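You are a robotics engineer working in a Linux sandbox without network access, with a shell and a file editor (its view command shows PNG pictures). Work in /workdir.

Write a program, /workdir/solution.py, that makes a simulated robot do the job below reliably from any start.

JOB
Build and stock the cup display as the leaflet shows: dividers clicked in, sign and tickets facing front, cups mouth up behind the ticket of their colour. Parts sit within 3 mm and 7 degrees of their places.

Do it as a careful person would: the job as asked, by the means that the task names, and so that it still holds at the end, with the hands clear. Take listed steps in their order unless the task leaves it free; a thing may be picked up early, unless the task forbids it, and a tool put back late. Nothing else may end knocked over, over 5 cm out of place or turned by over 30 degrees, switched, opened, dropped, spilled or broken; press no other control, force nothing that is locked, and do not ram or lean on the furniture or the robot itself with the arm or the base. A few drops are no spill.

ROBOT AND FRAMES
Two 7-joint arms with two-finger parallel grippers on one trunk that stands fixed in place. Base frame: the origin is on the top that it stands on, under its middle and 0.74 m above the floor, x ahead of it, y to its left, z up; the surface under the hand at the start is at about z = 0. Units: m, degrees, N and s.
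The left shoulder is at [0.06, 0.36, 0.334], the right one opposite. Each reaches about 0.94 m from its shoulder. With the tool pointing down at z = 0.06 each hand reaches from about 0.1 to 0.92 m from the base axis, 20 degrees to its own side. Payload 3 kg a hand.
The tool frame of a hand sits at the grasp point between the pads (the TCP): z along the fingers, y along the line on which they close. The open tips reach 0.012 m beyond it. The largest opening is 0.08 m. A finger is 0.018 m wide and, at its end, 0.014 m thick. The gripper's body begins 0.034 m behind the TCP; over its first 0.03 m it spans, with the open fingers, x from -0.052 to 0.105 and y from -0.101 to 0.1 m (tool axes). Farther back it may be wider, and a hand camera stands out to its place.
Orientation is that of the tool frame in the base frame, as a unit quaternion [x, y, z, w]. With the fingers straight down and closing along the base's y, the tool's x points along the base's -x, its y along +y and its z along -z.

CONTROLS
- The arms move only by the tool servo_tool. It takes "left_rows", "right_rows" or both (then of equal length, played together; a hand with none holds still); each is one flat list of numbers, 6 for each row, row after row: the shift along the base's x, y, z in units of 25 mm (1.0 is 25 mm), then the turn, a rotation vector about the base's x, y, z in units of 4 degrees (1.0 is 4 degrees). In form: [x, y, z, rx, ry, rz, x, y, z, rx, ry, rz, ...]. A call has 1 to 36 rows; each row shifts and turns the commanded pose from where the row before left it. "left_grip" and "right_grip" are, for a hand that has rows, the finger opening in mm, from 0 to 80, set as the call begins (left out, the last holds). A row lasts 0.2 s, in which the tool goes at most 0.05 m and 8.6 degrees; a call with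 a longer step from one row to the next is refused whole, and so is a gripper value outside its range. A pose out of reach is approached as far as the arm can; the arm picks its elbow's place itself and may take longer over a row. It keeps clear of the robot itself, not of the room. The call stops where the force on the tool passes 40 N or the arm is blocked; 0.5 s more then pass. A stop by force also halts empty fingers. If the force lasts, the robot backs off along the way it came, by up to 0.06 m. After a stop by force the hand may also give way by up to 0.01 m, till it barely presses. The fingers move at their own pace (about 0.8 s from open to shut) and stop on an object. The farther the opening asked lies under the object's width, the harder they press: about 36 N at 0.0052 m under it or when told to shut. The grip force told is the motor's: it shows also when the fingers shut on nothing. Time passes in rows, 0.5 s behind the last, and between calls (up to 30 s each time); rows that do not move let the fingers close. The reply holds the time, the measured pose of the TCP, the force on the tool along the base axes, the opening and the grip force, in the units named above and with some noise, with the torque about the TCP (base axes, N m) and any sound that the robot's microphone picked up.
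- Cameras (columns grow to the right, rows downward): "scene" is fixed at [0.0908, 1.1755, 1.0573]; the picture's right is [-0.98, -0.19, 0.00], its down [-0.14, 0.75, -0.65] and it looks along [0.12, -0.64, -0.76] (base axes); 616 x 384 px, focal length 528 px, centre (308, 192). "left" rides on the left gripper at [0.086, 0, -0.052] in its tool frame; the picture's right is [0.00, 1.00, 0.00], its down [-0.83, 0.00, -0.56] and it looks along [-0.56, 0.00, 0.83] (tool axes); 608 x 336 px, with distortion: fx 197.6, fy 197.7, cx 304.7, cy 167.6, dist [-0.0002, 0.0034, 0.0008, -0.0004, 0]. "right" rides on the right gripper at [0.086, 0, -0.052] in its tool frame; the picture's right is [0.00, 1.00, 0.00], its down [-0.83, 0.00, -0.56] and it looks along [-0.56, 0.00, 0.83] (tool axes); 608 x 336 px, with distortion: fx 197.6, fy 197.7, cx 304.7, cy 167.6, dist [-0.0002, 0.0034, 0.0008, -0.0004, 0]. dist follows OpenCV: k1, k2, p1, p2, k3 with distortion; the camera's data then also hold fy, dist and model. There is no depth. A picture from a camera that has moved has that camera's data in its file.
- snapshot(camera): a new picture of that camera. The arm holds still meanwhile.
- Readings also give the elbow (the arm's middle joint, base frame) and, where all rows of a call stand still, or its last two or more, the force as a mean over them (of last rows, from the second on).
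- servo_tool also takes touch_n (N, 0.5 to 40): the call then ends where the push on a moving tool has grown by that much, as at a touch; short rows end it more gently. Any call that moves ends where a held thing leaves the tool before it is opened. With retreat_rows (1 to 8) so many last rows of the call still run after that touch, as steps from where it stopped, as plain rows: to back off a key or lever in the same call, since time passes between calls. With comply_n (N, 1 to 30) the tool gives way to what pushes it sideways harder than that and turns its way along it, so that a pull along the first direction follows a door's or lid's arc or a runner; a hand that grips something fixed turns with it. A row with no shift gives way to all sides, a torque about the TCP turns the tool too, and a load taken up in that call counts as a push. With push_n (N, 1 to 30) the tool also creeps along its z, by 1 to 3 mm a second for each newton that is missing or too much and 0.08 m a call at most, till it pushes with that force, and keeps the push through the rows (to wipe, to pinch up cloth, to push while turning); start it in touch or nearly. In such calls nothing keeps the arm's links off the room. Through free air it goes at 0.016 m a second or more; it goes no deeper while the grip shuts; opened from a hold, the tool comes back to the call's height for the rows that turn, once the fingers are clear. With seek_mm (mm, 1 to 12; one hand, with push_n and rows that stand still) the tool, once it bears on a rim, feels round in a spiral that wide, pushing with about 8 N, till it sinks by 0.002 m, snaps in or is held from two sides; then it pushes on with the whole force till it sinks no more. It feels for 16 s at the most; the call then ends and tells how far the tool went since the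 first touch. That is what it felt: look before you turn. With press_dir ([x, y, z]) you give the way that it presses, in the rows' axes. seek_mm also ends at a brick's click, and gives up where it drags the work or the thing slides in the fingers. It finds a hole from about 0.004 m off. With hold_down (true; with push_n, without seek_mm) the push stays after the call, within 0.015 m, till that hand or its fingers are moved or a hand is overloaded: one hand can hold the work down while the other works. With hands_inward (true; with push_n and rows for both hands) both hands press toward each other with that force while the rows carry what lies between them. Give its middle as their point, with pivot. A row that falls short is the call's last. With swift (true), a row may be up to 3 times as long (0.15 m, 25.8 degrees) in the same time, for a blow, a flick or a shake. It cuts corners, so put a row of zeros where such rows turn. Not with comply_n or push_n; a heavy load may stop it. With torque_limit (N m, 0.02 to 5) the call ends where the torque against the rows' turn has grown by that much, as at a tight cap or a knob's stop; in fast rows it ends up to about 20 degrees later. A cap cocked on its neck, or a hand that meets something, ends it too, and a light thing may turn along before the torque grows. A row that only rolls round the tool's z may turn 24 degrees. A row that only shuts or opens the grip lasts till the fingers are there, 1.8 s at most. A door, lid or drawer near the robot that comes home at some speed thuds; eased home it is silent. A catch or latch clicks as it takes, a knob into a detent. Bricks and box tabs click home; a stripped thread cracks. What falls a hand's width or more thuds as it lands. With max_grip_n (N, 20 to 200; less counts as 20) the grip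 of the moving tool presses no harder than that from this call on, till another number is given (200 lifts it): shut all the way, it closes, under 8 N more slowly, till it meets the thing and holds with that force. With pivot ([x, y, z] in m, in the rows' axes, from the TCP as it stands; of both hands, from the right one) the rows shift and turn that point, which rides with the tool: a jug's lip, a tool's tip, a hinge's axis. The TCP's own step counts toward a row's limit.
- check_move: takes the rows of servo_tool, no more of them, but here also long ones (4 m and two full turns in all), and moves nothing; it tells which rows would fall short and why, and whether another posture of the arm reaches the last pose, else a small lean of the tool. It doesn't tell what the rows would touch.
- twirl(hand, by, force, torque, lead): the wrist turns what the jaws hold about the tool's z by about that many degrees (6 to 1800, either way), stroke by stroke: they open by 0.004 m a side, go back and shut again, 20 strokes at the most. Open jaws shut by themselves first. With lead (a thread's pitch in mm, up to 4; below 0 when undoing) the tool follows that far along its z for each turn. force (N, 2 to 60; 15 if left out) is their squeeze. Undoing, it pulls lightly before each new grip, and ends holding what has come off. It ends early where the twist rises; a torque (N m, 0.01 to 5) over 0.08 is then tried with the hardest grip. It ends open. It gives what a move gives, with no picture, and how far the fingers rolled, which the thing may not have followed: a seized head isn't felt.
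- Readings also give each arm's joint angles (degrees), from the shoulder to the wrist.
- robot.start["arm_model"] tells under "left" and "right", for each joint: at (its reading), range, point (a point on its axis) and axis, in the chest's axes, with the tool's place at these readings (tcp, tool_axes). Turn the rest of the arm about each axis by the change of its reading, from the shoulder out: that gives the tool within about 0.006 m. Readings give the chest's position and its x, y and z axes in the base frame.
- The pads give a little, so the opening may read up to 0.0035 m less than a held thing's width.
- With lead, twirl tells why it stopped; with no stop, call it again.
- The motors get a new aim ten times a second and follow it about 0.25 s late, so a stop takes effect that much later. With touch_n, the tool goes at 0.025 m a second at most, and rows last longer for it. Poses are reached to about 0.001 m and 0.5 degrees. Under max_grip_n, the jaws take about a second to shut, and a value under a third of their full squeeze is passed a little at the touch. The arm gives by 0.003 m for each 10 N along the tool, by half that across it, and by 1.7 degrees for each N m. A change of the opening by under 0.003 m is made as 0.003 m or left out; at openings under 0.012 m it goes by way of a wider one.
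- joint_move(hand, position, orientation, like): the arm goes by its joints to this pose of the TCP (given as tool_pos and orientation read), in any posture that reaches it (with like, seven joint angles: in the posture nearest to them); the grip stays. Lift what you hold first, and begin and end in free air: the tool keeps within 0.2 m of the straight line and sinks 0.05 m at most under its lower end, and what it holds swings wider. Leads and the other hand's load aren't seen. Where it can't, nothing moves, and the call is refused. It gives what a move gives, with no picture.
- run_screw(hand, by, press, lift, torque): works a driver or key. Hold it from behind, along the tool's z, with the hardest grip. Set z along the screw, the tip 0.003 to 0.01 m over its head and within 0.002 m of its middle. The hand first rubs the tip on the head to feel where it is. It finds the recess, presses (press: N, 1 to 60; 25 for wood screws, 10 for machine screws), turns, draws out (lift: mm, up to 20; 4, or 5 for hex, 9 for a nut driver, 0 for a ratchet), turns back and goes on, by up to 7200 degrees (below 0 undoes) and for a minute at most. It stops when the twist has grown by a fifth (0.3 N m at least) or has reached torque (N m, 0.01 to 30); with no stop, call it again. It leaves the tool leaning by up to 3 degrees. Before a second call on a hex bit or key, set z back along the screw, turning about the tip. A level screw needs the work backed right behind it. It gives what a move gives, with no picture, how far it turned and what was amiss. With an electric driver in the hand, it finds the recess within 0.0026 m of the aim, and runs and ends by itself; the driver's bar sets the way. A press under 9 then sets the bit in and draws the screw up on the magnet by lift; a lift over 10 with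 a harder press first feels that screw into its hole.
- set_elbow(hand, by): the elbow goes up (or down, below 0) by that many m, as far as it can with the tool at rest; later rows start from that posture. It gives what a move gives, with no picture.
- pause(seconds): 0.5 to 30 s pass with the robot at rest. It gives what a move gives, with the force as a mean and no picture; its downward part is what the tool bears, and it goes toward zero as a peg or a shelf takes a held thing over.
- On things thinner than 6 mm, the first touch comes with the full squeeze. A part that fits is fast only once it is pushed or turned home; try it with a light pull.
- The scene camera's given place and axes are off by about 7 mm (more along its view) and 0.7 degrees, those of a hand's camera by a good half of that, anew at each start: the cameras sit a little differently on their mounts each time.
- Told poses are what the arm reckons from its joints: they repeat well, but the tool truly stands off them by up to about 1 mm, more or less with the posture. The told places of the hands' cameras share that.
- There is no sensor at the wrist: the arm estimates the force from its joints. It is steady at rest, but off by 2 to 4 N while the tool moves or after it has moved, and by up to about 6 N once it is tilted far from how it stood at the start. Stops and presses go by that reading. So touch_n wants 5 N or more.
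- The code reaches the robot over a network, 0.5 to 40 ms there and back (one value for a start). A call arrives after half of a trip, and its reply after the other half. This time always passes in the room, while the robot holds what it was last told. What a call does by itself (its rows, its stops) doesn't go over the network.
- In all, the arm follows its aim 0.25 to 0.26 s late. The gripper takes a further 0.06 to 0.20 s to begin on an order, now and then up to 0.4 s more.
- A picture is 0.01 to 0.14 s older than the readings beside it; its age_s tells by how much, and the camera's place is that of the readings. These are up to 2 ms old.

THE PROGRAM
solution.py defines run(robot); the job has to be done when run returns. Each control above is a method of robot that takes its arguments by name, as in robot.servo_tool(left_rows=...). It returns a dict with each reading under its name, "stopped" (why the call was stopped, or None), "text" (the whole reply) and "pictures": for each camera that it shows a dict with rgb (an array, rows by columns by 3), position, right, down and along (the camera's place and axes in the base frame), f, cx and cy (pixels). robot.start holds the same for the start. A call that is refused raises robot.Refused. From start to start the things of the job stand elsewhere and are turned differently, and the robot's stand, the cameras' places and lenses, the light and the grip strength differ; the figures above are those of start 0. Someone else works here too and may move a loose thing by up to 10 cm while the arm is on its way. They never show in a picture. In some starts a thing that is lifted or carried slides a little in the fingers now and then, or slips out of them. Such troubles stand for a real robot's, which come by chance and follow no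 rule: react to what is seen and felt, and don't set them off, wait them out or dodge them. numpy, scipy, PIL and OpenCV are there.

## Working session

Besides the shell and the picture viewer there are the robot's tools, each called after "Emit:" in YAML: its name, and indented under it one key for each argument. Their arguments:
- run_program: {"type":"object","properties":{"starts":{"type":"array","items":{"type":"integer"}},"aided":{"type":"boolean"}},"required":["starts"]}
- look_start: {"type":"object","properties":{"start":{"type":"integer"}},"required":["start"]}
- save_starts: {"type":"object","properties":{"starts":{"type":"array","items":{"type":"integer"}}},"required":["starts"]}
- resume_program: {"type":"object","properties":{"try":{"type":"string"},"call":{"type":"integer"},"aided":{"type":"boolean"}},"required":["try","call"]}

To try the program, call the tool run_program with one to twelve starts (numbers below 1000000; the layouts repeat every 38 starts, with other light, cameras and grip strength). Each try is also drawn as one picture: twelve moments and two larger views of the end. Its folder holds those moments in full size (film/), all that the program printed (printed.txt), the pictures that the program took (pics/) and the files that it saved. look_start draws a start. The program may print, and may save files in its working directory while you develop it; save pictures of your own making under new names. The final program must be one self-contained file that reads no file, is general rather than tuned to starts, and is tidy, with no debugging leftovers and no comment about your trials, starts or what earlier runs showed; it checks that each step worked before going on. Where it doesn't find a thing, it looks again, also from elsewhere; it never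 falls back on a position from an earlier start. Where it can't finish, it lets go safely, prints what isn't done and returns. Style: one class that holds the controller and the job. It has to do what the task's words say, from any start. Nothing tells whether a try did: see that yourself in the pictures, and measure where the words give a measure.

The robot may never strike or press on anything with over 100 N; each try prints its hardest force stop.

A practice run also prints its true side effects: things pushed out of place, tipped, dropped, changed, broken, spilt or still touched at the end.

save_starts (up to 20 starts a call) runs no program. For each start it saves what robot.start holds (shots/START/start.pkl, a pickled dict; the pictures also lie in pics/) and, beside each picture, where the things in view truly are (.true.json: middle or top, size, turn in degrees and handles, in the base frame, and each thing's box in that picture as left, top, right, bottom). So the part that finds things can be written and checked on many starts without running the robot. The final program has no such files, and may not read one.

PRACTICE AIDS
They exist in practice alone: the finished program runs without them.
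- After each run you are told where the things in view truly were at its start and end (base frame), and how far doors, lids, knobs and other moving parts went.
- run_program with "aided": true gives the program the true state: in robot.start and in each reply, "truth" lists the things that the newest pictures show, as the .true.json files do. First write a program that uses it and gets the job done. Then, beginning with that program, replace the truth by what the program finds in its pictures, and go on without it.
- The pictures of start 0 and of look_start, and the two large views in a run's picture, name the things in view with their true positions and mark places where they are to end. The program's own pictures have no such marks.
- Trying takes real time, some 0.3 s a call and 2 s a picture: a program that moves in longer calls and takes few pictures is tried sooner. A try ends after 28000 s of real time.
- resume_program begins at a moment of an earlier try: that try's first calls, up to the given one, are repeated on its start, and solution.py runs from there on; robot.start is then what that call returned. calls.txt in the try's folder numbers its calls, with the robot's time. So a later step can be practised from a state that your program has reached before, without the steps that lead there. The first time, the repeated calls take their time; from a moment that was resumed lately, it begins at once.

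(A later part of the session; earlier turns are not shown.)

```bash
cd /workdir && cat src/c_grasp.py src/d_sight.py
```

```text
# ---------------------------------------------------------------- grasps

def grasp(pose, width, spare, cost, sides=(1, -1), drop=0.0, release=8 * MM, force=200):
    """A tool pose in the part's frame. Either of `sides` may lead into a slot, to be let go `drop` above its seat."""
    return SimpleNamespace(pose=pose, width=width, opening=width + spare, release=width + release,
                           cost=cost, sides=sides, drop=drop, force=force)


def usable(kind, holds):
    """The grasps in which the gripper's body keeps off the part, cheapest first."""
    body = solids_of(thing(kind, np.eye(4)))
    return sorted((hold for hold in holds
                   if solid_gaps(apply(hold.pose, BODY_SPHERES[:, :3]), BODY_SPHERES[:, 3], body).min() > 4 * MM),
                  key=lambda hold: hold.cost)


@functools.cache
def grasps_from_above(kind):
    """Grasps of an upright part. Long parts are taken near one end, so that they do not pivot on their leading corner."""
    length, thickness, height = SIZE[kind]
    found = []
    if kind == "cup":
        for lean, heading, flip in itertools.product((0, 15, -15, 30, -30), range(15, 360, 30), (0, 180)):
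            wall = turn("z", heading) @ shift(0, 27 * MM, height / 2 - 1 * MM) @ turn("x", -8)
            pose = wall @ turn("y", lean) @ turn("z", flip) @ DOWN
            found.append(grasp(pose, 3 * MM, 12 * MM, abs(lean) / 25, release=10 * MM, force=20))
        return usable(kind, found)
    depths = {"divider": (9, 2), "stop": (7,), "ticket": (5,), "sign": (15,)}[kind]
    offsets = {"divider": (25, 15, 40), "sign": (70, 55)}.get(kind, (0, 12))
    for lean, offset, side, depth, spare, flip in itertools.product(
            (0, 12, -12, 24, -24, 36, -36), offsets, (1, -1), depths, (16, 9), (0, 180)):
        if offset or side > 0:
            pose = shift(side * offset * MM, 0, height / 2 - depth * MM) @ turn("y", lean) @ turn("z", flip)
            cost = abs(lean) / 40 + 0.6 * offsets.index(offset) + 0.8 * (depth < depths[0]) + 0.5 * (spare < 16)
            found.append(grasp(pose @ DOWN, thickness, spare * MM, cost, (side,) if offsets[0] else (1, -1)))
    if kind in ("stop", "ticket"):
        for lean, offset, above, spare, flip in itertools.product(
                (0, 10, -10, 15, -15, 20, -20, 25, -25, 30, -30, 35, -35), (0, 4, -4), (-1, 2.5), (12, 2), (90, -90)):
            pose = shift(0, offset * MM, height / 2 + above * MM) @ turn("x", lean) @ turn("z", flip)
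            cost = 0.4 + abs(lean) / 40 + abs(offset) / 8 + 0.5 * (above > 0) + 0.2 * (spare < 12)
            found.append(grasp(pose @ DOWN, length, spare * MM, cost, drop=6 * MM, release=3 * MM, force=30))
    return usable(kind, found)


def grasps_when_fallen(item):
    """Grasps of a part that lies on its side, away from its top so that the other hand can take it there."""
    length, _, height = SIZE[item.kind]
    ground = inverse(item.pose) @ planar(*item.pose[:2, 3], yaw_of(item.pose), item.pose[2, 3] - 4 * MM)
    found = []
    if item.kind == "divider":
        for offset, side, lean, spare, flip in itertools.product((45, 55, 30), (1, -1), (10, 20, 0, 30), (14, 7), (0, 180)):
            tips = 12.5 * MM * np.cos(np.radians(lean)) + 9 * MM * np.sin(np.radians(lean))
            pose = ground @ shift(side * offset * MM, 0, tips) @ turn("y", side * lean) @ turn("z", flip) @ DOWN
            found.append(grasp(pose, height, spare * MM, abs(lean - 10) / 40 + abs(offset - 45) / 30 + (spare < 14)))
    return usable(item.kind, found)


def alike(kind, pose):
    """The poses in which a part looks the same."""
    return [pose @ turn("z", angle) for angle in range(0, 360, 30)] if kind == "cup" else [pose]


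def upright(item):
    return item.pose[2, 2] > 0.9


def hands_apart(first, second):
    """Whether one hand can come to its grasp and the other can leave its own without their touching."""
    def swept(hold, opening, backs):
        spheres = hand_spheres(opening)
        return (np.vstack([apply(hold.pose @ shift(z=-back), spheres[:, :3]) for back in backs]),
                np.tile(spheres[:, 3], len(backs)))

    backs = (0, 0.015, 0.035)
    return min(sphere_gaps(*swept(first, first.width, (0,)), *swept(second, second.opening, backs)),
               sphere_gaps(*swept(first, first.opening, backs), *swept(second, second.width, (0,)))) > 5 * MM


def meeting_poses(giver, first, second):
    """Poses of a part in the air at which both tools point down and toward each other."""
    giving, taking = first.pose[:3, 2], second.pose[:3, 2]
    toward = (0, -1 if giver == "left" else 1, 0)
    facing = Rotation.align_vectors([toward, (0, 0, -1)], [unit(giving - taking), unit(giving + taking + 1e-3)])[0]
    for swing, heading in itertools.product((20, -10, 50), (0, 30, -30)):
        yield planar(0.38, 0, heading, 0.36) @ turn("y", -swing) @ frame(rotation=facing.as_matrix())


# ---------------------------------------------------------------- pictures

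def view_of(hand, picture, mount, opening, riding):
    """A hand camera's picture in logarithms, with a mask of what the spheres riding on the tool leave free."""
    axes = Rotation.from_matrix(np.array([picture[name] for name in ("right", "down", "along")]).T)
    told = frame(picture["position"], axes.as_matrix())
    image = np.log(cv2.GaussianBlur(np.asarray(picture["rgb"], np.float32), (0, 0), 0.7) + 10)
    view = SimpleNamespace(hand=hand, told=told, pose=told @ mount, image=image, opening=opening,
                           dist=picture.get("dist", np.zeros(5)),
                           focal=np.array([picture["f"], picture.get("fy", picture["f"])]),
                           centre=np.array([picture["cx"], picture["cy"]]))
    view.free = np.pad(np.ones(np.array(image.shape[:2]) - 6, np.uint8), 3)
    centres = apply(inverse(CAMERA @ mount), riding[:, :3])
    for (column, row), depth, radius in zip(pixels_of(view, centres), centres[:, 2], riding[:, 3]):
        if depth > 0.03 and column > -500:
            cv2.circle(view.free, (round(column), round(row)), round(view.focal[0] * (radius + 4 * MM) / depth), 0, -1)
    return view


def pixels_of(view, points):
    """Where points in the camera's own frame show in its picture; far outside it if they do not."""
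    x, y, z = np.moveaxis(points, -1, 0)
    x, y = x / np.maximum(z, 1e-3), y / np.maximum(z, 1e-3)
    k1, k2, p1, p2, k3 = view.dist
    square = x * x + y * y
    radial = 1 + square * (k1 + square * (k2 + square * k3))
    bent = np.stack([x * radial + 2 * p1 * x * y + p2 * (square + 2 * x * x),
                     y * radial + 2 * p2 * x * y + p1 * (square + 2 * y * y)], -1)
    return np.where(((z > 0.01) & (square < 4))[..., None], view.centre + view.focal * bent, -1000)


def project(view, points):
    return pixels_of(view, apply(inverse(view.pose), points))


def sampled(image, pixels):
    grid = np.asarray(pixels, np.float32)
    values = cv2.remap(image, grid.reshape(len(grid), -1, 2), None, cv2.INTER_LINEAR)
    return values.reshape(grid.shape[:-1] + image.shape[2:])


# ---------------------------------------------------------------- how things look

# Mixtures of the logarithms of red, green and blue, in units of a contrast that is just plain to see.
LIGHT = np.array([0.5, 0.4, 0.1]) / 0.04
WARM = np.array([1.0, 0.0, -1.0]) / 0.06
PAPER = np.array([0.3, 1.0, -0.3]) / 0.05
TINTS = {"red": np.array([10.0, -10.0, 0.0]), "yellow": np.array([3.0, 7.0, -10.0]), "green": np.array([-20.0, 20.0, 0.0])}
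# The logarithms of red and of blue over green.
HUES = {"red": (1.1, -0.05), "yellow": (0.3, -1.15), "green": (-0.7, -0.4), None: (0.0, 0.0), "wood": (0.4, -0.5)}
X, Y, UP = np.eye(3)
# The parts of a row that describes one sample of an edge.
POINT, TANGENT, TOWARD, FACING, ALSO_FACING, TINT = (slice(first, first + 3) for first in range(0, 18, 3))


def edge(start, end, toward, tint, facing=UP, also_facing=None):
    """Samples of a line (mm) across which `tint` rises in the direction `toward`, to a camera on the side `facing`."""
    start, end = np.array(start, float), np.array(end, float)
    count = max(int(min(norm(end - start) / 2, 1.6 * norm(end - start) ** 0.5)), 1)
    points = start + (np.arange(count)[:, None] + 0.5) / count * (end - start)
    rest = np.r_[unit(end - start), toward, facing, facing if also_facing is None else also_facing, tint]
    return np.c_[points * MM, np.tile(rest, (count, 1))]


def outline(corners, tint):
    """Samples round a flat face within which `tint` is higher."""
    normal = unit(cross(corners[1] - corners[0], corners[2] - corners[1]))
    return np.vstack([edge(start, end, cross(normal, unit(end - start)), tint, normal)
                      for start, end in zip(corners, np.roll(corners, -1, 0))])


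def rectangle(x, y, z, half_x, half_y):
    return np.array([(x + a * half_x, y + b * half_y, z) for a, b in ((-1, -1), (1, -1), (1, 1), (-1, 1))], float)


def circle(radius, z):
    angles = np.linspace(0, 2 * np.pi, 48, endpoint=False)
    return np.c_[radius * np.cos(angles), radius * np.sin(angles), np.full(len(angles), z)]


def silhouette(profile, half, tint, above=-np.inf):
    """Samples of the edges of a plate with a convex (x, z) profile, each to be seen where just one of its faces is."""
    starts = np.insert(np.array(profile, float), 1, 0, 1)
    ends, lines = np.roll(starts, -1, 0), []
    normals = unit(cross(Y, ends - starts))
    for (start, end, normal, before), side in itertools.product(zip(starts, ends, normals, np.roll(normals, 1, 0)), (1, -1)):
        lines.append(edge(start - half * Y, start + half * Y, -normal - before, tint, side * normal, -side * before))
        lines += [edge(start + half * face, end + half * face, -normal - face, tint, side * normal, -side * face)
                  for face in (Y, -Y)]
    lines = np.vstack(lines)
    return lines[lines[:, 2] > above * MM]


def ridge(start, end, z):
    """Samples along both sides of the bright top face of a thin upright plate."""
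    return np.vstack([edge((start, 2.2 * side, z), (end, 2.2 * side, z), -side * Y, LIGHT) for side in (1, -1)])


def pad_edges(opening):
    """The edges of the dark finger pads, in the tool frame."""
    inner = opening / 2 / MM
    return np.vstack([line for side in (1, -1) for line in (
        edge((9, side * (inner + 9.05), -4), (9, side * (inner + 9.05), 8), side * Y, LIGHT / 4, X),
        edge((9, side * (inner + 1), 9.6), (9, side * (inner + 8), 9.6), UP, LIGHT / 4, X))])


def moved(edges, pose):
    turned = edges[:, 3:15].reshape(-1, 3) @ pose[:3, :3].T
    return np.c_[apply(pose, edges[:, POINT]), turned.reshape(-1, 12), edges[:, TINT]]


DIVIDER_PROFILE = [(-70, -23), (70, -23), (70, 7), (68.8, 13.1), (65.3, 18.3), (60.1, 21.8), (54, 23),
                   (-62, 23), (-67.5, 20.5), (-70, 15)]


def guise_of(item):
    """The name under which `looks` knows a thing as it is now."""
    if item.kind == "divider" and not upright(item):
        return "lying divider"
    return f"{item.colour} ticket" if item.kind == "ticket" else item.kind


def block(half, bottom, top):
    return [(-half, bottom), (half, bottom), (half, top), (-half, top)]


@functools.cache
def looks(guise):
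    """How a thing rests on the table, the level edges by which it is sought and those by which it is measured."""
    def known(rest, sought, edges=None, yaws=(0, 180), variants=(np.eye(4), turn("z", 180)), merit=0.6):
        return SimpleNamespace(rest=rest, sought=moved(sought, rest), edges=sought if edges is None else edges,
                               yaws=np.arange(*yaws, 0.2 / np.abs(sought[:, :2]).max()), variants=variants, merit=merit)

    if guise == "tray":
        slots = [rectangle(SLOT_ROW[card] / MM, lane / MM, 18.3, 2.3, 25.8)
                 for card in ("stop", "ticket") for lane in LANES.values()]
        slots.append(rectangle(SLOT_ROW["sign"] / MM, 0, 18.3, 2, 110.2))
        return known(np.eye(4), np.vstack([outline(slot, -LIGHT / 2) for slot in slots]), yaws=(-60, 60), variants=[np.eye(4)])
    if guise == "leaflet":
        corners = np.array([(-212, -30, 10), (-212, 0, 6), (212, 0, 6), (212, -30, 10)])
        foot = np.vstack([edge(start, end, cross(unit(end - start), UP), PAPER) for start, end in zip(corners, corners[1:])])
        return known(np.eye(4), foot, yaws=(60, 120), variants=[np.eye(4)], merit=0.5)
    if guise == "cup":
        rim = np.vstack([outline(circle(29.6, 29.5), LIGHT), outline(circle(25.7, 29.5), -LIGHT)])
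        return known(shift(z=0.03), rim, yaws=(0, 1), variants=[np.eye(4)], merit=0.5)
    if guise == "lying divider":
        face = np.array([(x, 6 if z < 0 else 2, z) for x, z in DIVIDER_PROFILE[::-1]])
        grooves = [edge((-68, 6 * side, -16), (68, 6 * side, -16), -UP, LIGHT, side * Y) for side in (1, -1)]
        foot = silhouette(block(70, -23, -16), 6, LIGHT)
        edges = np.vstack([*grooves, silhouette(DIVIDER_PROFILE, 2, LIGHT, -15), foot[foot[:, 2] < -16.5 * MM]])
        return known(shift(z=4 * MM) @ turn("x", 96), np.vstack([outline(face, LIGHT), grooves[0]]), edges, (0, 360))
    if guise == "divider":
        blade, top = silhouette(DIVIDER_PROFILE, 2, 3 * WARM, -15), ridge(-62, 56, 23)
        foot = silhouette(block(70, -23, -16), 6, 3 * WARM)
        return known(shift(z=0.023), top, np.vstack([top, blade[np.abs(blade[:, 3]) < 1], foot[foot[:, 4] != 0]]),
                     variants=[turn("z", flip) @ shift(x=along * MM) for flip in (0, 180) for along in (-7, 0, 7)])
    if guise == "sign":
        band = outline(np.array([(110, 2, 2), (-110, 2, 2), (-110, 2, 75), (110, 2, 75)]), TINTS["red"])
        top = outline(rectangle(0, 0, 75, 110, 2.2), LIGHT)
        return known(shift(z=0.08), top, np.vstack([top, band]))
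    if guise == "rack":
        return known(np.eye(4), outline(rectangle(0, 0, 12, 104, 42), WARM / 2), silhouette(block(104, 0, 18), 42, WARM), merit=0.5)
    colour, _, kind = guise.rpartition(" ")
    length, thickness, height = SIZE[kind] / MM / 2
    return known(shift(z=height * MM), silhouette(block(length, -height, height), thickness, TINTS.get(colour, -2 * WARM), 14 - height))


# ---------------------------------------------------------------- finding and fitting

def slopes(views, grid, height, tint):
    """The views' mean direction in which a tint rises on a level plane, as complex numbers no longer than one."""
    total, weights = 0, 1e-3
    for view in views:
        points = apply(inverse(view.pose), np.dstack([*grid, np.full_like(grid[0], height)])).astype(np.float32)
        pixels = pixels_of(view, points)
        level = sampled(view.image @ np.float32(tint), pixels)
        slope = (cv2.Sobel(level, -1, 0, 1) + 1j * cv2.Sobel(level, -1, 1, 0)) / 8
        weight = sampled(view.free, pixels) * (view.pose[2, 3] - height) ** 2 / dot(points, points) ** 2 / 10
        total, weights = total + weight * slope / np.hypot(np.abs(slope), 1), weights + weight
    return total / np.maximum(weights, 0.5)


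def candidates(views, edges, low, high, yaws, count):
    """The likeliest planar poses of some level edges between two corners, each with its score."""
    cell = 2 * MM
    rim = int(np.abs(edges[:, :2]).max() * 1.2 / cell) + 2
    shape = [fft.next_fast_len(int((b - a) / cell) + 2 * rim + 1) for a, b in zip(low, high)]
    grid = np.array(low, np.float32)[:, None, None] + (np.indices(shape, np.float32) - rim) * cell
    edges = edges[np.abs(edges[:, 5]) < 0.2]
    layers, layer_of = np.unique(np.c_[np.round(edges[:, 2] / cell) * cell, np.abs(edges[:, TINT])], axis=0, return_inverse=True)
    layers = [edges[layer_of.ravel() == index] for index in range(len(layers))]
    spectra = [fft.fft2(slopes(views, grid, layer[:, 2].mean(), layer[0, TINT]).astype(np.complex64)) for layer in layers]
    best, best_yaw = np.zeros(shape), np.zeros(shape)
    for yaw in yaws:
        product = 0
        for layer, spectrum in zip(layers, spectra):
            turned, stamp = moved(layer, turn("z", yaw)), np.zeros(shape, np.complex64)
            rising = unit(turned[:, 6:8]) @ (1, 1j) * np.sign(layer[:, TINT] @ layer[0, TINT])
            np.add.at(stamp, tuple(np.round(turned[:, :2] / cell).astype(int).T), rising)
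            product = product + spectrum * fft.fft2(stamp).conj()
        score = fft.ifft2(product).real / len(edges)
        best_yaw[score > best], best = yaw, np.maximum(best, score)
    inside = (grid[0] >= low[0]) & (grid[0] <= high[0]) & (grid[1] >= low[1]) & (grid[1] <= high[1])
    peaks = np.argwhere(inside & (best > 0) & (best == ndimage.maximum_filter(best * inside, 9)))
    peaks = sorted(map(tuple, peaks), key=lambda peak: -best[peak])[:count]
    return [(best[peak], planar(grid[0][peak], grid[1][peak], best_yaw[peak])) for peak in peaks]


def match(view, edges, pose, reach, masked=True):
    """The edge samples in sight and, for each, the pixel within `reach` metres at which the picture shows it."""
    placed = moved(edges, pose)
    sight = view.pose[:3, 3] - placed[:, POINT]
    pixels = project(view, placed[:, POINT])
    ahead = project(view, placed[:, POINT] + 1e-4 * placed[:, TANGENT]) - pixels
    inward = project(view, placed[:, POINT] + 1e-4 * placed[:, TOWARD]) - pixels
    seen = np.minimum(dot(placed[:, FACING], sight), dot(placed[:, ALSO_FACING], sight)) > 0
    seen &= (sampled(view.free | (not masked), pixels) > 0) & (norm(ahead) > 3e-5 * view.focal[0] / norm(sight))
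    if not seen.any():
        return None
    pixels, ahead, edges, sight = pixels[seen], unit(ahead[seen]), edges[seen], sight[seen]
    normals = ahead[:, ::-1] * (1, -1)
    normals *= np.sign(dot(normals, inward[seen]))[:, None]
    spread = np.clip(reach * view.focal[0] / norm(sight), 1.2, 12)[:, None]
    steps = np.arange(-np.ceil(spread.max()) - 1.5, np.ceil(spread.max()) + 1.6, 0.5)
    lines = pixels[:, None] + steps[:, None] * normals[:, None]
    profile = dot(sum(sampled(view.image, lines + aside * ahead[:, None]) for aside in (-1.2, 0, 1.2)) / 3, edges[:, None, TINT])
    slope, steps = (profile[:, 3:] - profile[:, :-3]) / 1.5, (steps[3:] + steps[:-3]) / 2
    before, peak, after, steps = slope[:, :-2], slope[:, 1:-1], slope[:, 2:], steps[1:-1]
    merit = np.where((peak >= before) & (peak > after) & (np.abs(steps) <= spread + 0.3),
                     np.sqrt(np.maximum(peak, 0)) * np.exp(-(steps / spread) ** 2 / 2), 0)
    best = np.arange(len(merit)), merit.argmax(1)
    offset = steps[best[1]] + 0.25 * (before - after)[best] / np.minimum((before + after - 2 * peak)[best], -1e-6)
    strength = np.where(merit[best] > 0, np.maximum(peak[best], 0), 0)
    offset = np.where(strength > 0, offset, 0)
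    return SimpleNamespace(view=view, points=edges[:, POINT], pixels=pixels + offset[:, None] * normals, normals=normals,
                           weight=strength ** 2 / (strength ** 2 + 0.5), offset=offset, seen=seen)


def misfit(found, pose):
    """How far (pixels) the matched samples lie off, and how that changes as the thing or the camera is nudged."""
    view = found.view
    relative = inverse(view.pose) @ pose
    points = apply(relative, found.points)
    pull = np.c_[found.normals, -dot(found.normals, points[:, :2]) / points[:, 2]] * view.focal[0] / points[:, 2:]
    own = pull @ relative[:3, :3]
    return (dot(found.pixels - pixels_of(view, points), found.normals),
            np.c_[own, cross(found.points, own)], -np.c_[pull, cross(points, pull)])


def robust_step(rows, errors, weights, stiffness, start, noise):
    """The change that best removes the errors, heedless of outliers, against springs that are stretched by `start`."""
    change = np.zeros(rows.shape[1])
    for scale in (4, 2, 1, 1, 1):
        trust = weights / (1 + ((errors - rows @ change) / (scale * noise)) ** 2) ** 2
        change = np.linalg.solve(rows.T * trust @ rows + np.diag(stiffness), rows.T * trust @ errors - stiffness * start)
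    return change


def sliding(pose):
    """The nudges with which a thing slides and turns on a level top."""
    x, y, z = pose[:3, :3]
    return np.array([np.r_[x, 0, 0, 0], np.r_[y, 0, 0, 0], np.r_[0, 0, 0, z * 10]]).T


def freedom_of(guise, pose):
    """The nudges that a thing at rest allows: a cup need not turn, and the sign may lean in its holder."""
    if guise == "cup":
        return sliding(pose)[:, :2]
    return np.c_[sliding(pose), (0, 0, 0, 8, 0, 0)] if guise == "sign" else sliding(pose)


def fitted(views, edges, pose, freedom=None, reaches=(3, 2, 1.5), leeway=5 * MM):
    """The pose near the given one at which the edges fit the views best."""
    freedom = sliding(pose) if freedom is None else freedom
    total = np.zeros(freedom.shape[1])
    for reach in reaches:
        matches = [found for view in views if (found := match(view, edges, pose, reach * MM))]
        if matches:
            errors, rows, _ = (np.concatenate(part) for part in zip(*(misfit(found, pose) for found in matches)))
            weights = np.concatenate([found.weight for found in matches])
            change = robust_step(rows @ freedom, errors, weights, np.full(len(total), leeway ** -2), total, 0.8)
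            pose, total = nudged(pose, freedom @ change), total + change
    return pose


def support(views, edges, pose):
    """The share of the edges in sight that the views bear out, and how much evidence that is."""
    matches = [found for view in views if (found := match(view, edges, pose, 1.5 * MM))]
    nearness = [norm(found.view.pose[:3, 3] - pose[:3, 3]) ** -4 for found in matches]
    shown = sum(near * (found.weight * (np.abs(found.offset) < 1.3)).sum() for near, found in zip(nearness, matches))
    return shown / max(sum(near * len(found.weight) for near, found in zip(nearness, matches)), 1e-9), shown


def calibrated(views, tray=None):
    """How each camera sits on its mount, from the pads that all pictures show and from the tray, and the tray's pose."""
    mounts = {hand: next((inverse(view.told) @ view.pose for view in views if view.hand == hand), np.eye(4))
              for hand in HANDS}
    stiffness, total = np.r_[np.full(3, 0.05), np.tile(np.repeat((6 * MM, 0.006), 3), 2)] ** -2, np.zeros(15)
    for reach in (6, 6, 4, 2, 1) if tray is None else (4, 3, 2, 2, 2):
        blocks = [np.zeros((0, 17))]
        for view in views:
            tool = view.told @ inverse(CAMERA)
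            targets = [(match(view, pad_edges(view.opening), tool, reach * MM, masked=False), tool,
                        4 / sum(other.hand == view.hand for other in views), 0)]
            if tray is not None and norm(view.pose[:2, 3] - tray[:2, 3]) < 0.3:
                targets.append((match(view, looks("tray").edges, tray, reach * MM), tray, 0.1, 1))
            for found, pose, weight, free in targets:
                if found:
                    errors, own, camera = misfit(found, pose)
                    blocks.append(np.c_[errors, weight * found.weight, free * own @ sliding(pose),
                                        camera * (view.hand == "left"), camera * (view.hand == "right")])
        table = np.vstack(blocks)
        change = robust_step(table[:, 2:], table[:, 0], table[:, 1], stiffness, total, 0.5 * reach)
        total = total + change
        tray = None if tray is None else nudged(tray, sliding(tray) @ change[:3])
        mounts = {hand: nudged(mounts[hand], part) for hand, part in zip(HANDS, change[3:].reshape(2, 6))}
        for view in views:
            view.pose = view.told @ mounts[view.hand]
    return mounts, tray


def measured(views, guise, pose, reaches=(3, 2, 1.5)):
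    """The pose near the given one that fits a thing best, with its support."""
    pose = fitted(views, looks(guise).edges, pose, freedom_of(guise, pose), reaches)
    share, evidence = support(views, looks(guise).edges, pose)
    return SimpleNamespace(pose=pose, share=share, evidence=evidence)


def sightings(views, guise, low, high, count):
    """The fits, best first, of the things of one guise that the views show between two corners of the table."""
    model, found = looks(guise), []
    for score, pose in candidates(views, model.sought, low, high, model.yaws, count):
        if score > model.merit - 0.25:
            fit = max((measured(views, guise, pose @ model.rest @ variant, (4, 3, 2, 1.5)) for variant in model.variants),
                      key=lambda fit: fit.evidence)
            fit.merit = (score + fit.share) / 2
            found.append(fit)
    return sorted((fit for fit in found if fit.merit > model.merit), key=lambda fit: -fit.merit)


def hues_at(views, points, normals):
    """The logarithms of red and of blue over green, against the table's grey, wherever the views show the points."""
    found = [np.zeros((0, 2))]
    for view in views:
        pixels = project(view, points)
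        seen = (dot(unit(view.pose[:3, 3] - points), normals) > 0.25) & (sampled(view.free, pixels) > 0)
        colours = sampled(view.image, pixels)[seen] - np.median(view.image[::8, ::8], (0, 1))
        found.append(colours[:, ::2] - colours[:, 1:2])
    return np.vstack(found)


def colour_of(views, kind, pose):
    """The colour that a cup's wall or a ticket's top mostly shows, if any."""
    if kind == "cup":
        points = np.vstack([circle(27, 20), circle(25.5, 10)]) * MM
        normals = unit(points * (1, 1, 0)) - 0.14 * UP
    else:
        points = np.array([(x, y, z) for x in range(-22, 23, 4) for y, z in ((0, 18), (2.5, 15), (-2.5, 15))]) * MM
        normals = unit(points * (0, 1, 0) + 1e-3 * UP)
    hues = hues_at(views, apply(pose, points), normals @ pose[:3, :3].T)
    nearest = norm(hues[:, None] - np.array(list(HUES.values()))).argmin(1)
    votes = np.bincount(nearest, minlength=len(HUES))[:len(LANES)]
    return list(HUES)[votes.argmax()] if votes.max() > 0.25 * len(hues) else None


def columns_over(views, low, high):
    """The x, y and height of what looks brown or red from wherever it is seen, between two corners of the table."""
    axes = [np.arange(a, b, 0.02) for a, b in zip(low, high)] + [np.arange(0.01, 0.2, 0.015)]
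    points = np.stack(np.meshgrid(*axes, indexing="ij"), -1).reshape(-1, len(axes[2]), 3)
    hits, misses = 0, 0
    for view in views:
        warmth = view.image[..., 0] - view.image[..., 1]
        warm = cv2.dilate(np.uint8(warmth - np.median(warmth) > 0.2), np.ones((13, 13), np.uint8))
        pixels = project(view, points)
        seen = sampled(view.free, pixels) * (norm(points - view.pose[:3, 3]) < 0.5)
        hits, misses = hits + seen * sampled(warm, pixels), misses + seen * sampled(1 - warm, pixels)
    filled = (hits > 1) & (misses == 0)
    return np.c_[points[:, 0, :2], (filled * points[..., 2]).max(1)][filled[:, 0]]


def looking_at(x, y, azimuth=0, lean=12, distance=0.38):
    """The tool pose from which the hand's camera looks down at a spot on the table."""
    return planar(x, y, azimuth) @ turn("y", -lean) @ shift(z=distance) @ turn("y", 34) @ DOWN @ frame(-CAMERA[:3, 3])
```

```bash
cd /workdir && cat src/e_motion.py src/f_look.py
```

```text
class CupDisplay:
    """The controller and the job."""

    def __init__(self, robot):
        self.robot = robot
        self.now = robot.start
        self.aim = {hand: self.tool(hand) for hand in HANDS}
        self.load = dict.fromkeys(HANDS)
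        self.mounts = {hand: np.eye(4) for hand in HANDS}
        self.tray = self.rack = self.trouble = None
        self.things, self.places, self.heard, self.known = [], [], [], {}
        self.fixtures = [TABLE, *WALLS, *NOT_YET_SEEN]
        self.random = np.random.default_rng(0)

    # ------------------------------------------------------------ readings

    def tool(self, hand):
        return frame(self.now[f"{hand}_tool_pos"], Rotation.from_quat(self.now[f"{hand}_orientation"]).as_matrix())

    def joints(self, hand):
        return np.radians(READING_SIGN * np.array(self.now[f"{hand}_joint angles"]) + READING_ZERO)

    def opening(self, hand):
        return self.now[f"{hand}_width"]

    # ------------------------------------------------------------ short straight moves

    def servo(self, hand, *poses, pace=0.03, rest=0, opening=None, **options):
        """Leads the tool through the poses at `pace` metres a row. False if it was stopped on the way."""
        rows, last = [], self.aim[hand]
        for pose in poses:
            move, spin = step_between(last, pose)
            count = int(np.ceil(max(norm(move) / pace, norm(spin) / min(8, 400 * pace), 1)))
            rows += [np.r_[move / 0.025, spin / 4] / count] * count
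            last = pose
        rows += [np.zeros(6)] * rest
        if opening is not None:
            options[f"{hand}_grip"] = float(np.clip(opening / MM, 0, 80))
        for first in range(0, len(rows), 36):
            options[f"{hand}_rows"] = np.concatenate(rows[first:first + 36]).tolist()
            self.now = self.robot.servo_tool(**options)
            self.heard += [line for line in self.now["text"].splitlines() if line.startswith("heard")]
            if self.now["stopped"] or "out of reach" in self.now["text"]:
                self.aim[hand] = self.tool(hand)
                return False
        self.aim[hand] = self.tool(hand) if "push_n" in options else last
        return True

    def set_opening(self, hand, opening, **options):
        """Moves the fingers and waits for them. A small change, which they would leave out, goes by way of a wider one."""
        if 0 < opening < 0.07 and 0.5 * MM < abs(self.opening(hand) - opening) < 3.5 * MM and not self.load[hand]:
            self.set_opening(hand, opening + 8 * MM)
        self.servo(hand, rest=1, opening=opening, **options)
        for _ in range(4):
            before = self.opening(hand)
            if opening > 0 and abs(before - opening) < 1.5 * MM:
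                return
            self.servo(hand, rest=1)
            if abs(self.opening(hand) - before) < 0.3 * MM:
                return

    # ------------------------------------------------------------ keeping clear

    def solids(self, without=()):
        held = [load.item for load in self.load.values() if load]
        standing = [item for item in self.things if not any(item is other for other in (*without, *held))]
        return self.fixtures + [row for item in standing for row in solids_of(item)]

    def on_tool(self, hand):
        load = self.load[hand]
        spheres = hand_spheres(self.opening(hand))
        return np.vstack([spheres, part_spheres(load.item.kind, load.pose)]) if load else spheres

    def slack(self, hand, joints, on_tool, solids, margin, other_joints=None):
        """How much more room each posture has than it needs."""
        centres, radii = arm_spheres(hand, joints, on_tool)
        other = OTHER[hand]
        others, other_radii = arm_spheres(
            other, self.joints(other) if other_joints is None else other_joints, self.on_tool(other))
        low, high = centres.min((0, 1)) - 0.16, centres.max((0, 1)) + 0.16
        near = ((others[0] > low) & (others[0] < high)).all(1)
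        shoulder, forearm, riding = slice(0, 10), slice(22, 28), slice(len(LINK_SPHERES), None)
        margins = np.r_[np.full(len(LINK_SPHERES), ARM_MARGIN), np.full(len(on_tool), margin)]
        free, sizes = centres[:, 10:], radii[10:]
        return np.min([
            (solid_gaps(free, sizes, solids) - margins[10:]).min(1),
            solid_gaps(free, sizes, ROBOT_SOLIDS).min(1),
            sphere_gaps(centres, radii, others[0, near], other_radii[near]) - ARM_MARGIN,
            sphere_gaps(centres[:, 22:], radii[22:], centres[:, shoulder], radii[shoulder]) - ARM_MARGIN,
            sphere_gaps(centres[:, riding], radii[riding], centres[:, forearm], radii[forearm]) - ARM_MARGIN], 0)

    def posture_for(self, hand, poses, on_tool, solids, margin, other_joints=None):
        """The easiest posture at the last pose from which the tool can go straight along the poses."""
        joints = postures(hand, poses[0])
        joints = joints[(limit_gap(joints) > 0.05) & (joints[:, 3] < -0.7)]
        cost = (0.25 * joints[:, 2] ** 2 + 0.15 * joints[:, 4] ** 2 + 2 * np.exp(-limit_gap(joints) / 0.15)
                + 0.15 * np.abs(joints - self.joints(hand)) @ JOINT_LEVER)
        order = np.argsort(cost)
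        for batch in (order[:8:2], order[8::max(1, len(order) // 24)]):
            kept, price = joints[batch], cost[batch]
            for index, pose in enumerate(poses):
                if len(kept) and index:
                    kept, arrived = follow(hand, kept, pose)
                    good = arrived & (limit_gap(kept) > 0.04) & (kept[:, 3] < -0.65)
                    kept, price = kept[good], price[good]
                if len(kept):
                    slack = self.slack(hand, kept, on_tool, solids, margin, other_joints)
                    kept, price = kept[slack > 0], (price + 0.3 * np.exp(-np.abs(slack) / 0.005))[slack > 0]
            if len(kept):
                return SimpleNamespace(joints=kept[price.argmin()], cost=price.min())
        return None

    # ------------------------------------------------------------ long moves

    def route(self, hand, goal):
        """Postures that lead to the goal through free air."""
        start, on_tool, solids = self.joints(hand), self.on_tool(hand), self.solids() + [LOW_THINGS]
        ends = np.array([start, goal])
        tight = np.minimum(self.slack(hand, ends, on_tool, solids, TRAVEL_MARGIN), 0) - 2 * MM

        def length(a, b):
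            return np.abs(a - b) @ JOINT_LEVER

        def roomy(joints):
            needed = np.minimum((tight + 0.05 * length(joints[:, None], ends)).min(1), 0)
            return self.slack(hand, joints, on_tool, solids, TRAVEL_MARGIN) >= needed

        def advance(origin, target):
            """The last free posture on the straight way to the target."""
            way = np.linspace(origin, target, int(length(origin, target) / 0.03) + 2)
            for first in range(1, len(way), 16):
                free = roomy(way[first:first + 16])
                if not free.all():
                    return way[max(first + free.argmin() - 2, 0)]
            return target

        def grow(tree, target):
            """Extends a tree of ways toward the target and returns the new way."""
            nearest = tree[length(np.array([way[-1] for way in tree]), target).argmin()]
            end = advance(nearest[-1], target)
            if length(end, nearest[-1]) < 1e-6:
                return nearest
            middle = (nearest[-1] + end) / 2
            tree += [nearest + [middle], nearest + [middle, end]]
            return tree[-1]

        def straightened(way):
            last = next(k for k in range(len(way) - 1, 0, -1) if k == 1 or advance(way[0], way[k]) is way[k])
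            return [way[last]] + (straightened(way[last:]) if last < len(way) - 1 else [])

        trees = [[start]], [[goal]]
        for attempt in range(500):
            side = attempt % 2
            if attempt == 0:
                target = start
            elif attempt < 7:
                rise = shift(0.02 * ((attempt - 1) // 2), 0, 0.07 * ((attempt + 1) // 2))
                target = follow(hand, ends[side], rise @ tool_pose(hand, ends[side]), 6)[0][0]
            else:
                blend = self.random.dirichlet((0.5, 0.5, 0.5)) @ [start, goal, RAISED]
                target = blend + self.random.normal(0, min(0.2 + attempt / 150, 0.9), 7)
            way = grow(trees[side], np.clip(target, JOINT_LOW + 0.04, JOINT_HIGH - 0.04) if attempt else start)
            back = grow(trees[1 - side], way[-1])
            if length(way[-1], back[-1]) < 1e-6:
                whole = way + back[-2::-1]
                return straightened(whole[::-1] if side else whole)
        raise RuntimeError(f"no free way for the {hand} arm")

    def joint_step(self, hand, goal):
        """One straight move in the joints, cut in two where it would swing wide or is refused."""
        start, pose = self.joints(hand), tool_pose(hand, goal)
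        way = link_frames(hand, np.linspace(start, goal, 13))[1][:, -1]
        if (norm(way - np.linspace(way[0], way[-1], 13)).max() < 0.12
                and way[:, 2].min() > min(way[0, 2], way[-1, 2]) - 0.03):
            try:
                self.now = self.robot.joint_move(
                    hand=hand, position=pose[:3, 3].tolist(),
                    orientation=Rotation.from_matrix(pose[:3, :3]).as_quat().tolist(),
                    like=((np.degrees(goal) - READING_ZERO) * READING_SIGN).tolist())
            except self.robot.Refused:
                if np.abs(goal - start).max() < 0.15:
                    raise RuntimeError(f"the {hand} arm refused a move") from None
            else:
                self.aim[hand] = pose
                if self.now["stopped"] or norm(self.tool(hand)[:3, 3] - pose[:3, 3]) > 4 * MM:
                    self.aim[hand] = self.tool(hand)
                    raise RuntimeError(f"the {hand} arm was stopped on its way")
                return
        self.joint_step(hand, (start + goal) / 2)
        self.joint_step(hand, goal)

    def travel(self, hand, goal):
        if np.abs(goal - self.joints(hand)).max() > 0.02:
            for joints in self.route(hand, goal):
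                self.joint_step(hand, joints)

    def park(self, hand):
        if np.abs(RAISED - self.joints(hand)).max() > 0.1:
            self.travel(hand, RAISED)

    def go_to(self, hand, pose):
        """Takes the tool to a pose in free air. False if no posture reaches it."""
        on_tool = self.on_tool(hand) if self.load[hand] else hand_spheres(0.08)
        found = self.posture_for(hand, [pose], on_tool, self.solids() + [LOW_THINGS], TRAVEL_MARGIN, RAISED)
        if found:
            self.park(OTHER[hand])
            self.travel(hand, found.joints)
        return bool(found)

    # ------------------------------------------------------------ looking

    def look(self, hand):
        picture = self.robot.snapshot(camera=hand)["pictures"][hand]
        return view_of(hand, picture, self.mounts[hand], self.opening(hand), self.on_tool(hand))

    def look_from(self, poses, hands=HANDS, enough=np.inf):
        """Pictures from those of the tool poses that an empty hand reaches, the nearer hand first."""
        views = []
        for pose in poses:
            for hand in sorted(hands, key=lambda hand: pose[1, 3] * MIRROR[hand][1]):
                if len(views) < enough and not self.load[hand] and self.go_to(hand, pose):
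                    self.set_opening(hand, 0.08)
                    views.append(self.look(hand))
                    break
        return views

    def look_over_bench(self, azimuth=0):
        spots = [(0.49, y) for y in (0.1, 0.3, 0.5, 0.7)] + [(0.3, y) for y in (0.7, 0.5, 0.3, 0.1, -0.1, -0.3, -0.5)]
        spots += [(0.49, y) for y in (-0.5, -0.3, -0.1)]
        return self.look_from([looking_at(x, y, azimuth) for x, y in spots])

    def look_round(self, x, y):
        poses = [looking_at(x + dx, y + dy, azimuth, 12, 0.36) for azimuth in (0, 60, -60)
                 for dx, dy in ((0, 0.09), (0, -0.09), (0.1, 0))]
        return self.look_from(poses, enough=3)

    def survey(self):
        """Finds the tray, how the cameras sit, the parts, and what else the arms must keep off."""
        views = []
        for azimuth in (0, 45, -45):
            views += self.look_over_bench(azimuth)
            calibrated(views)
            trays = sightings(views, "tray", *BENCH, 1)
            if trays:
                break
        else:
            raise RuntimeError("the tray is nowhere to be seen")
        for hand in HANDS[::-1]:
            poses = [looking_at(*trays[0].pose[:2, 3], azimuth, 20, 0.3) for azimuth in (90, -90, 45, -45, 0)]
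            views += self.look_from(poses, [hand], enough=2)
        self.mounts, pose = calibrated(views, trays[0].pose)
        self.tray = thing("tray", pose)
        self.things, self.places = [self.tray], places_in(pose)
        self.take_stock(views, *BENCH)
        if self.missing():
            views += self.look_over_bench(30)
            self.take_stock(views, *BENCH)
        self.fixtures = [TABLE, *WALLS, *self.obstacles(views)]

    def obstacles(self, views):
        """The leaflets on their stands and the tall things of other jobs."""
        feet = []
        for fit in sightings(views, "leaflet", (self.tray.pose[0, 3] + 0.15, BENCH[0][1]), BENCH[1], 12):
            if all(norm(fit.pose[:3, 3] - foot[:3, 3]) > 0.4 for foot in feet):
                feet.append(fit.pose)
        found = [leaflet_solid(foot) for foot in feet] or NOT_YET_SEEN[1:]
        columns = columns_over(views, *BENCH)
        known = found + [row for item in self.things for row in solids_of(item)]
        strange = solid_gaps(columns * (1, 1, 0) + (0, 0, 0.01), 0.0, known) > 0.022
        return found + [post(x, y, 0, height + 0.015, 0.012) for x, y, height in columns[strange]]

    # ------------------------------------------------------------ keeping track of the parts

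    def missing(self):
        return [kind for kind, count in KIT.items() if sum(item.kind == kind for item in self.things) < count]

    def take_stock(self, views, low, high):
        """Replaces what is known of the loose things between two corners of the table by what the views show."""
        def stays(item):
            x, y = (item.stand or item).pose[:2, 3]
            return item.place or item.kind in ("tray", "holder") or not (low[0] < x < high[0] and low[1] < y < high[1])

        self.things = [item for item in self.things if stays(item)]
        if not any(item is self.rack for item in self.things):
            for fit in sightings(views, "rack", low, high, 2)[:1]:
                self.read_rack(views, fit.pose)
        for kind, guises in (("sign", ["sign"]), ("cup", ["cup"]), ("divider", ["divider", "lying divider"])):
            fits = [fit for guise in guises if kind in self.missing() for fit in sightings(views, guise, low, high, 3 * KIT[kind])]
            for fit in sorted(fits, key=lambda fit: -fit.merit):
                others = [row for item in self.things if item.kind == kind for row in solids_of(item)]
                foot = np.array([[*fit.pose[:2, 3], 8 * MM]])
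                if kind in self.missing() and solid_gaps(foot, 0.0, [WALLS[0], *others])[0] > 4 * MM:
                    self.note(views, kind, fit.pose)

    def note(self, views, kind, pose):
        """Adds a sighted part to the known things."""
        item = thing(kind, pose, colour_of(views, kind, pose) if kind == "cup" else None)
        if kind == "divider" and upright(item) and pose[0, 0] < 0:
            item.pose = measured(views, kind, pose @ turn("z", 180)).pose
        if kind == "sign":
            foot = apply(pose, (0, 0, -SIZE[kind][2] / 2))
            self.things = [other for other in self.things if other.kind != "holder"]
            self.things.append(thing("holder", planar(*foot[:2], yaw_of(pose))))
        if kind != "cup" or item.colour:
            self.things.append(item)

    def read_rack(self, views, pose):
        """Notes the rack and the cards in it. The tickets' prices face away from the stops."""
        def tickets(pose):
            return [(colour, pose @ slot) for slot in RACK_SLOTS["ticket"] if (colour := colour_of(views, "ticket", pose @ slot))]

        pose = max(pose, pose @ turn("z", 180), key=lambda pose: len(tickets(pose)))
        home = self.rack.home if self.rack and norm(self.rack.home[:3, 3] - pose[:3, 3]) < 0.05 else pose
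        self.rack = thing("rack", pose)
        self.rack.home = home
        self.things += [self.rack, *(thing("ticket", slot, colour, self.rack) for colour, slot in tickets(pose))]
        stops = sorted((measured(views, "stop", pose @ slot, (1.5,)).share, index) for index, slot in enumerate(RACK_SLOTS["stop"]))
        for share, index in stops[::-1]:
            if share > 0.3 and "stop" in self.missing():
                self.things.append(thing("stop", pose @ RACK_SLOTS["stop"][index], stand=self.rack))

    def look_again(self, hand, item):
        """Measures a part anew from just above it, with the camera of the hand that is to take it."""
        views = [self.look(hand)]
        whole = item.stand or item
        edges = np.vstack([moved(looks(guise_of(other)).edges, inverse(whole.pose) @ other.pose)
                           for other in self.things if other is whole or other.stand is whole])
        pose = fitted(views, edges, whole.pose, freedom_of(whole.kind, whole.pose), (6, 4, 3, 2, 1.5))
        if support(views, edges, pose)[0] < 0.35:
            raise RuntimeError(f"a {item.kind} is no longer where it was")
        self.move_stand(whole, pose)

    def check_hold(self, hand):
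        pass

    def check_placed(self, hand, item):
        pass

    def recover(self):
        """Gets the hands clear and looks where things are now: round the trouble first, then all over the bench."""
        for hand in HANDS:
            if self.tool(hand)[2, 3] < 0.12:
                self.rise(hand, 0.06)
            if self.load[hand]:
                raise SystemExit
        x, y = self.trouble
        self.take_stock(self.look_round(x, y), (x - 0.16, y - 0.16), (x + 0.16, y + 0.16))
        if self.missing():
            self.take_stock(self.look_over_bench(), *BENCH)
```

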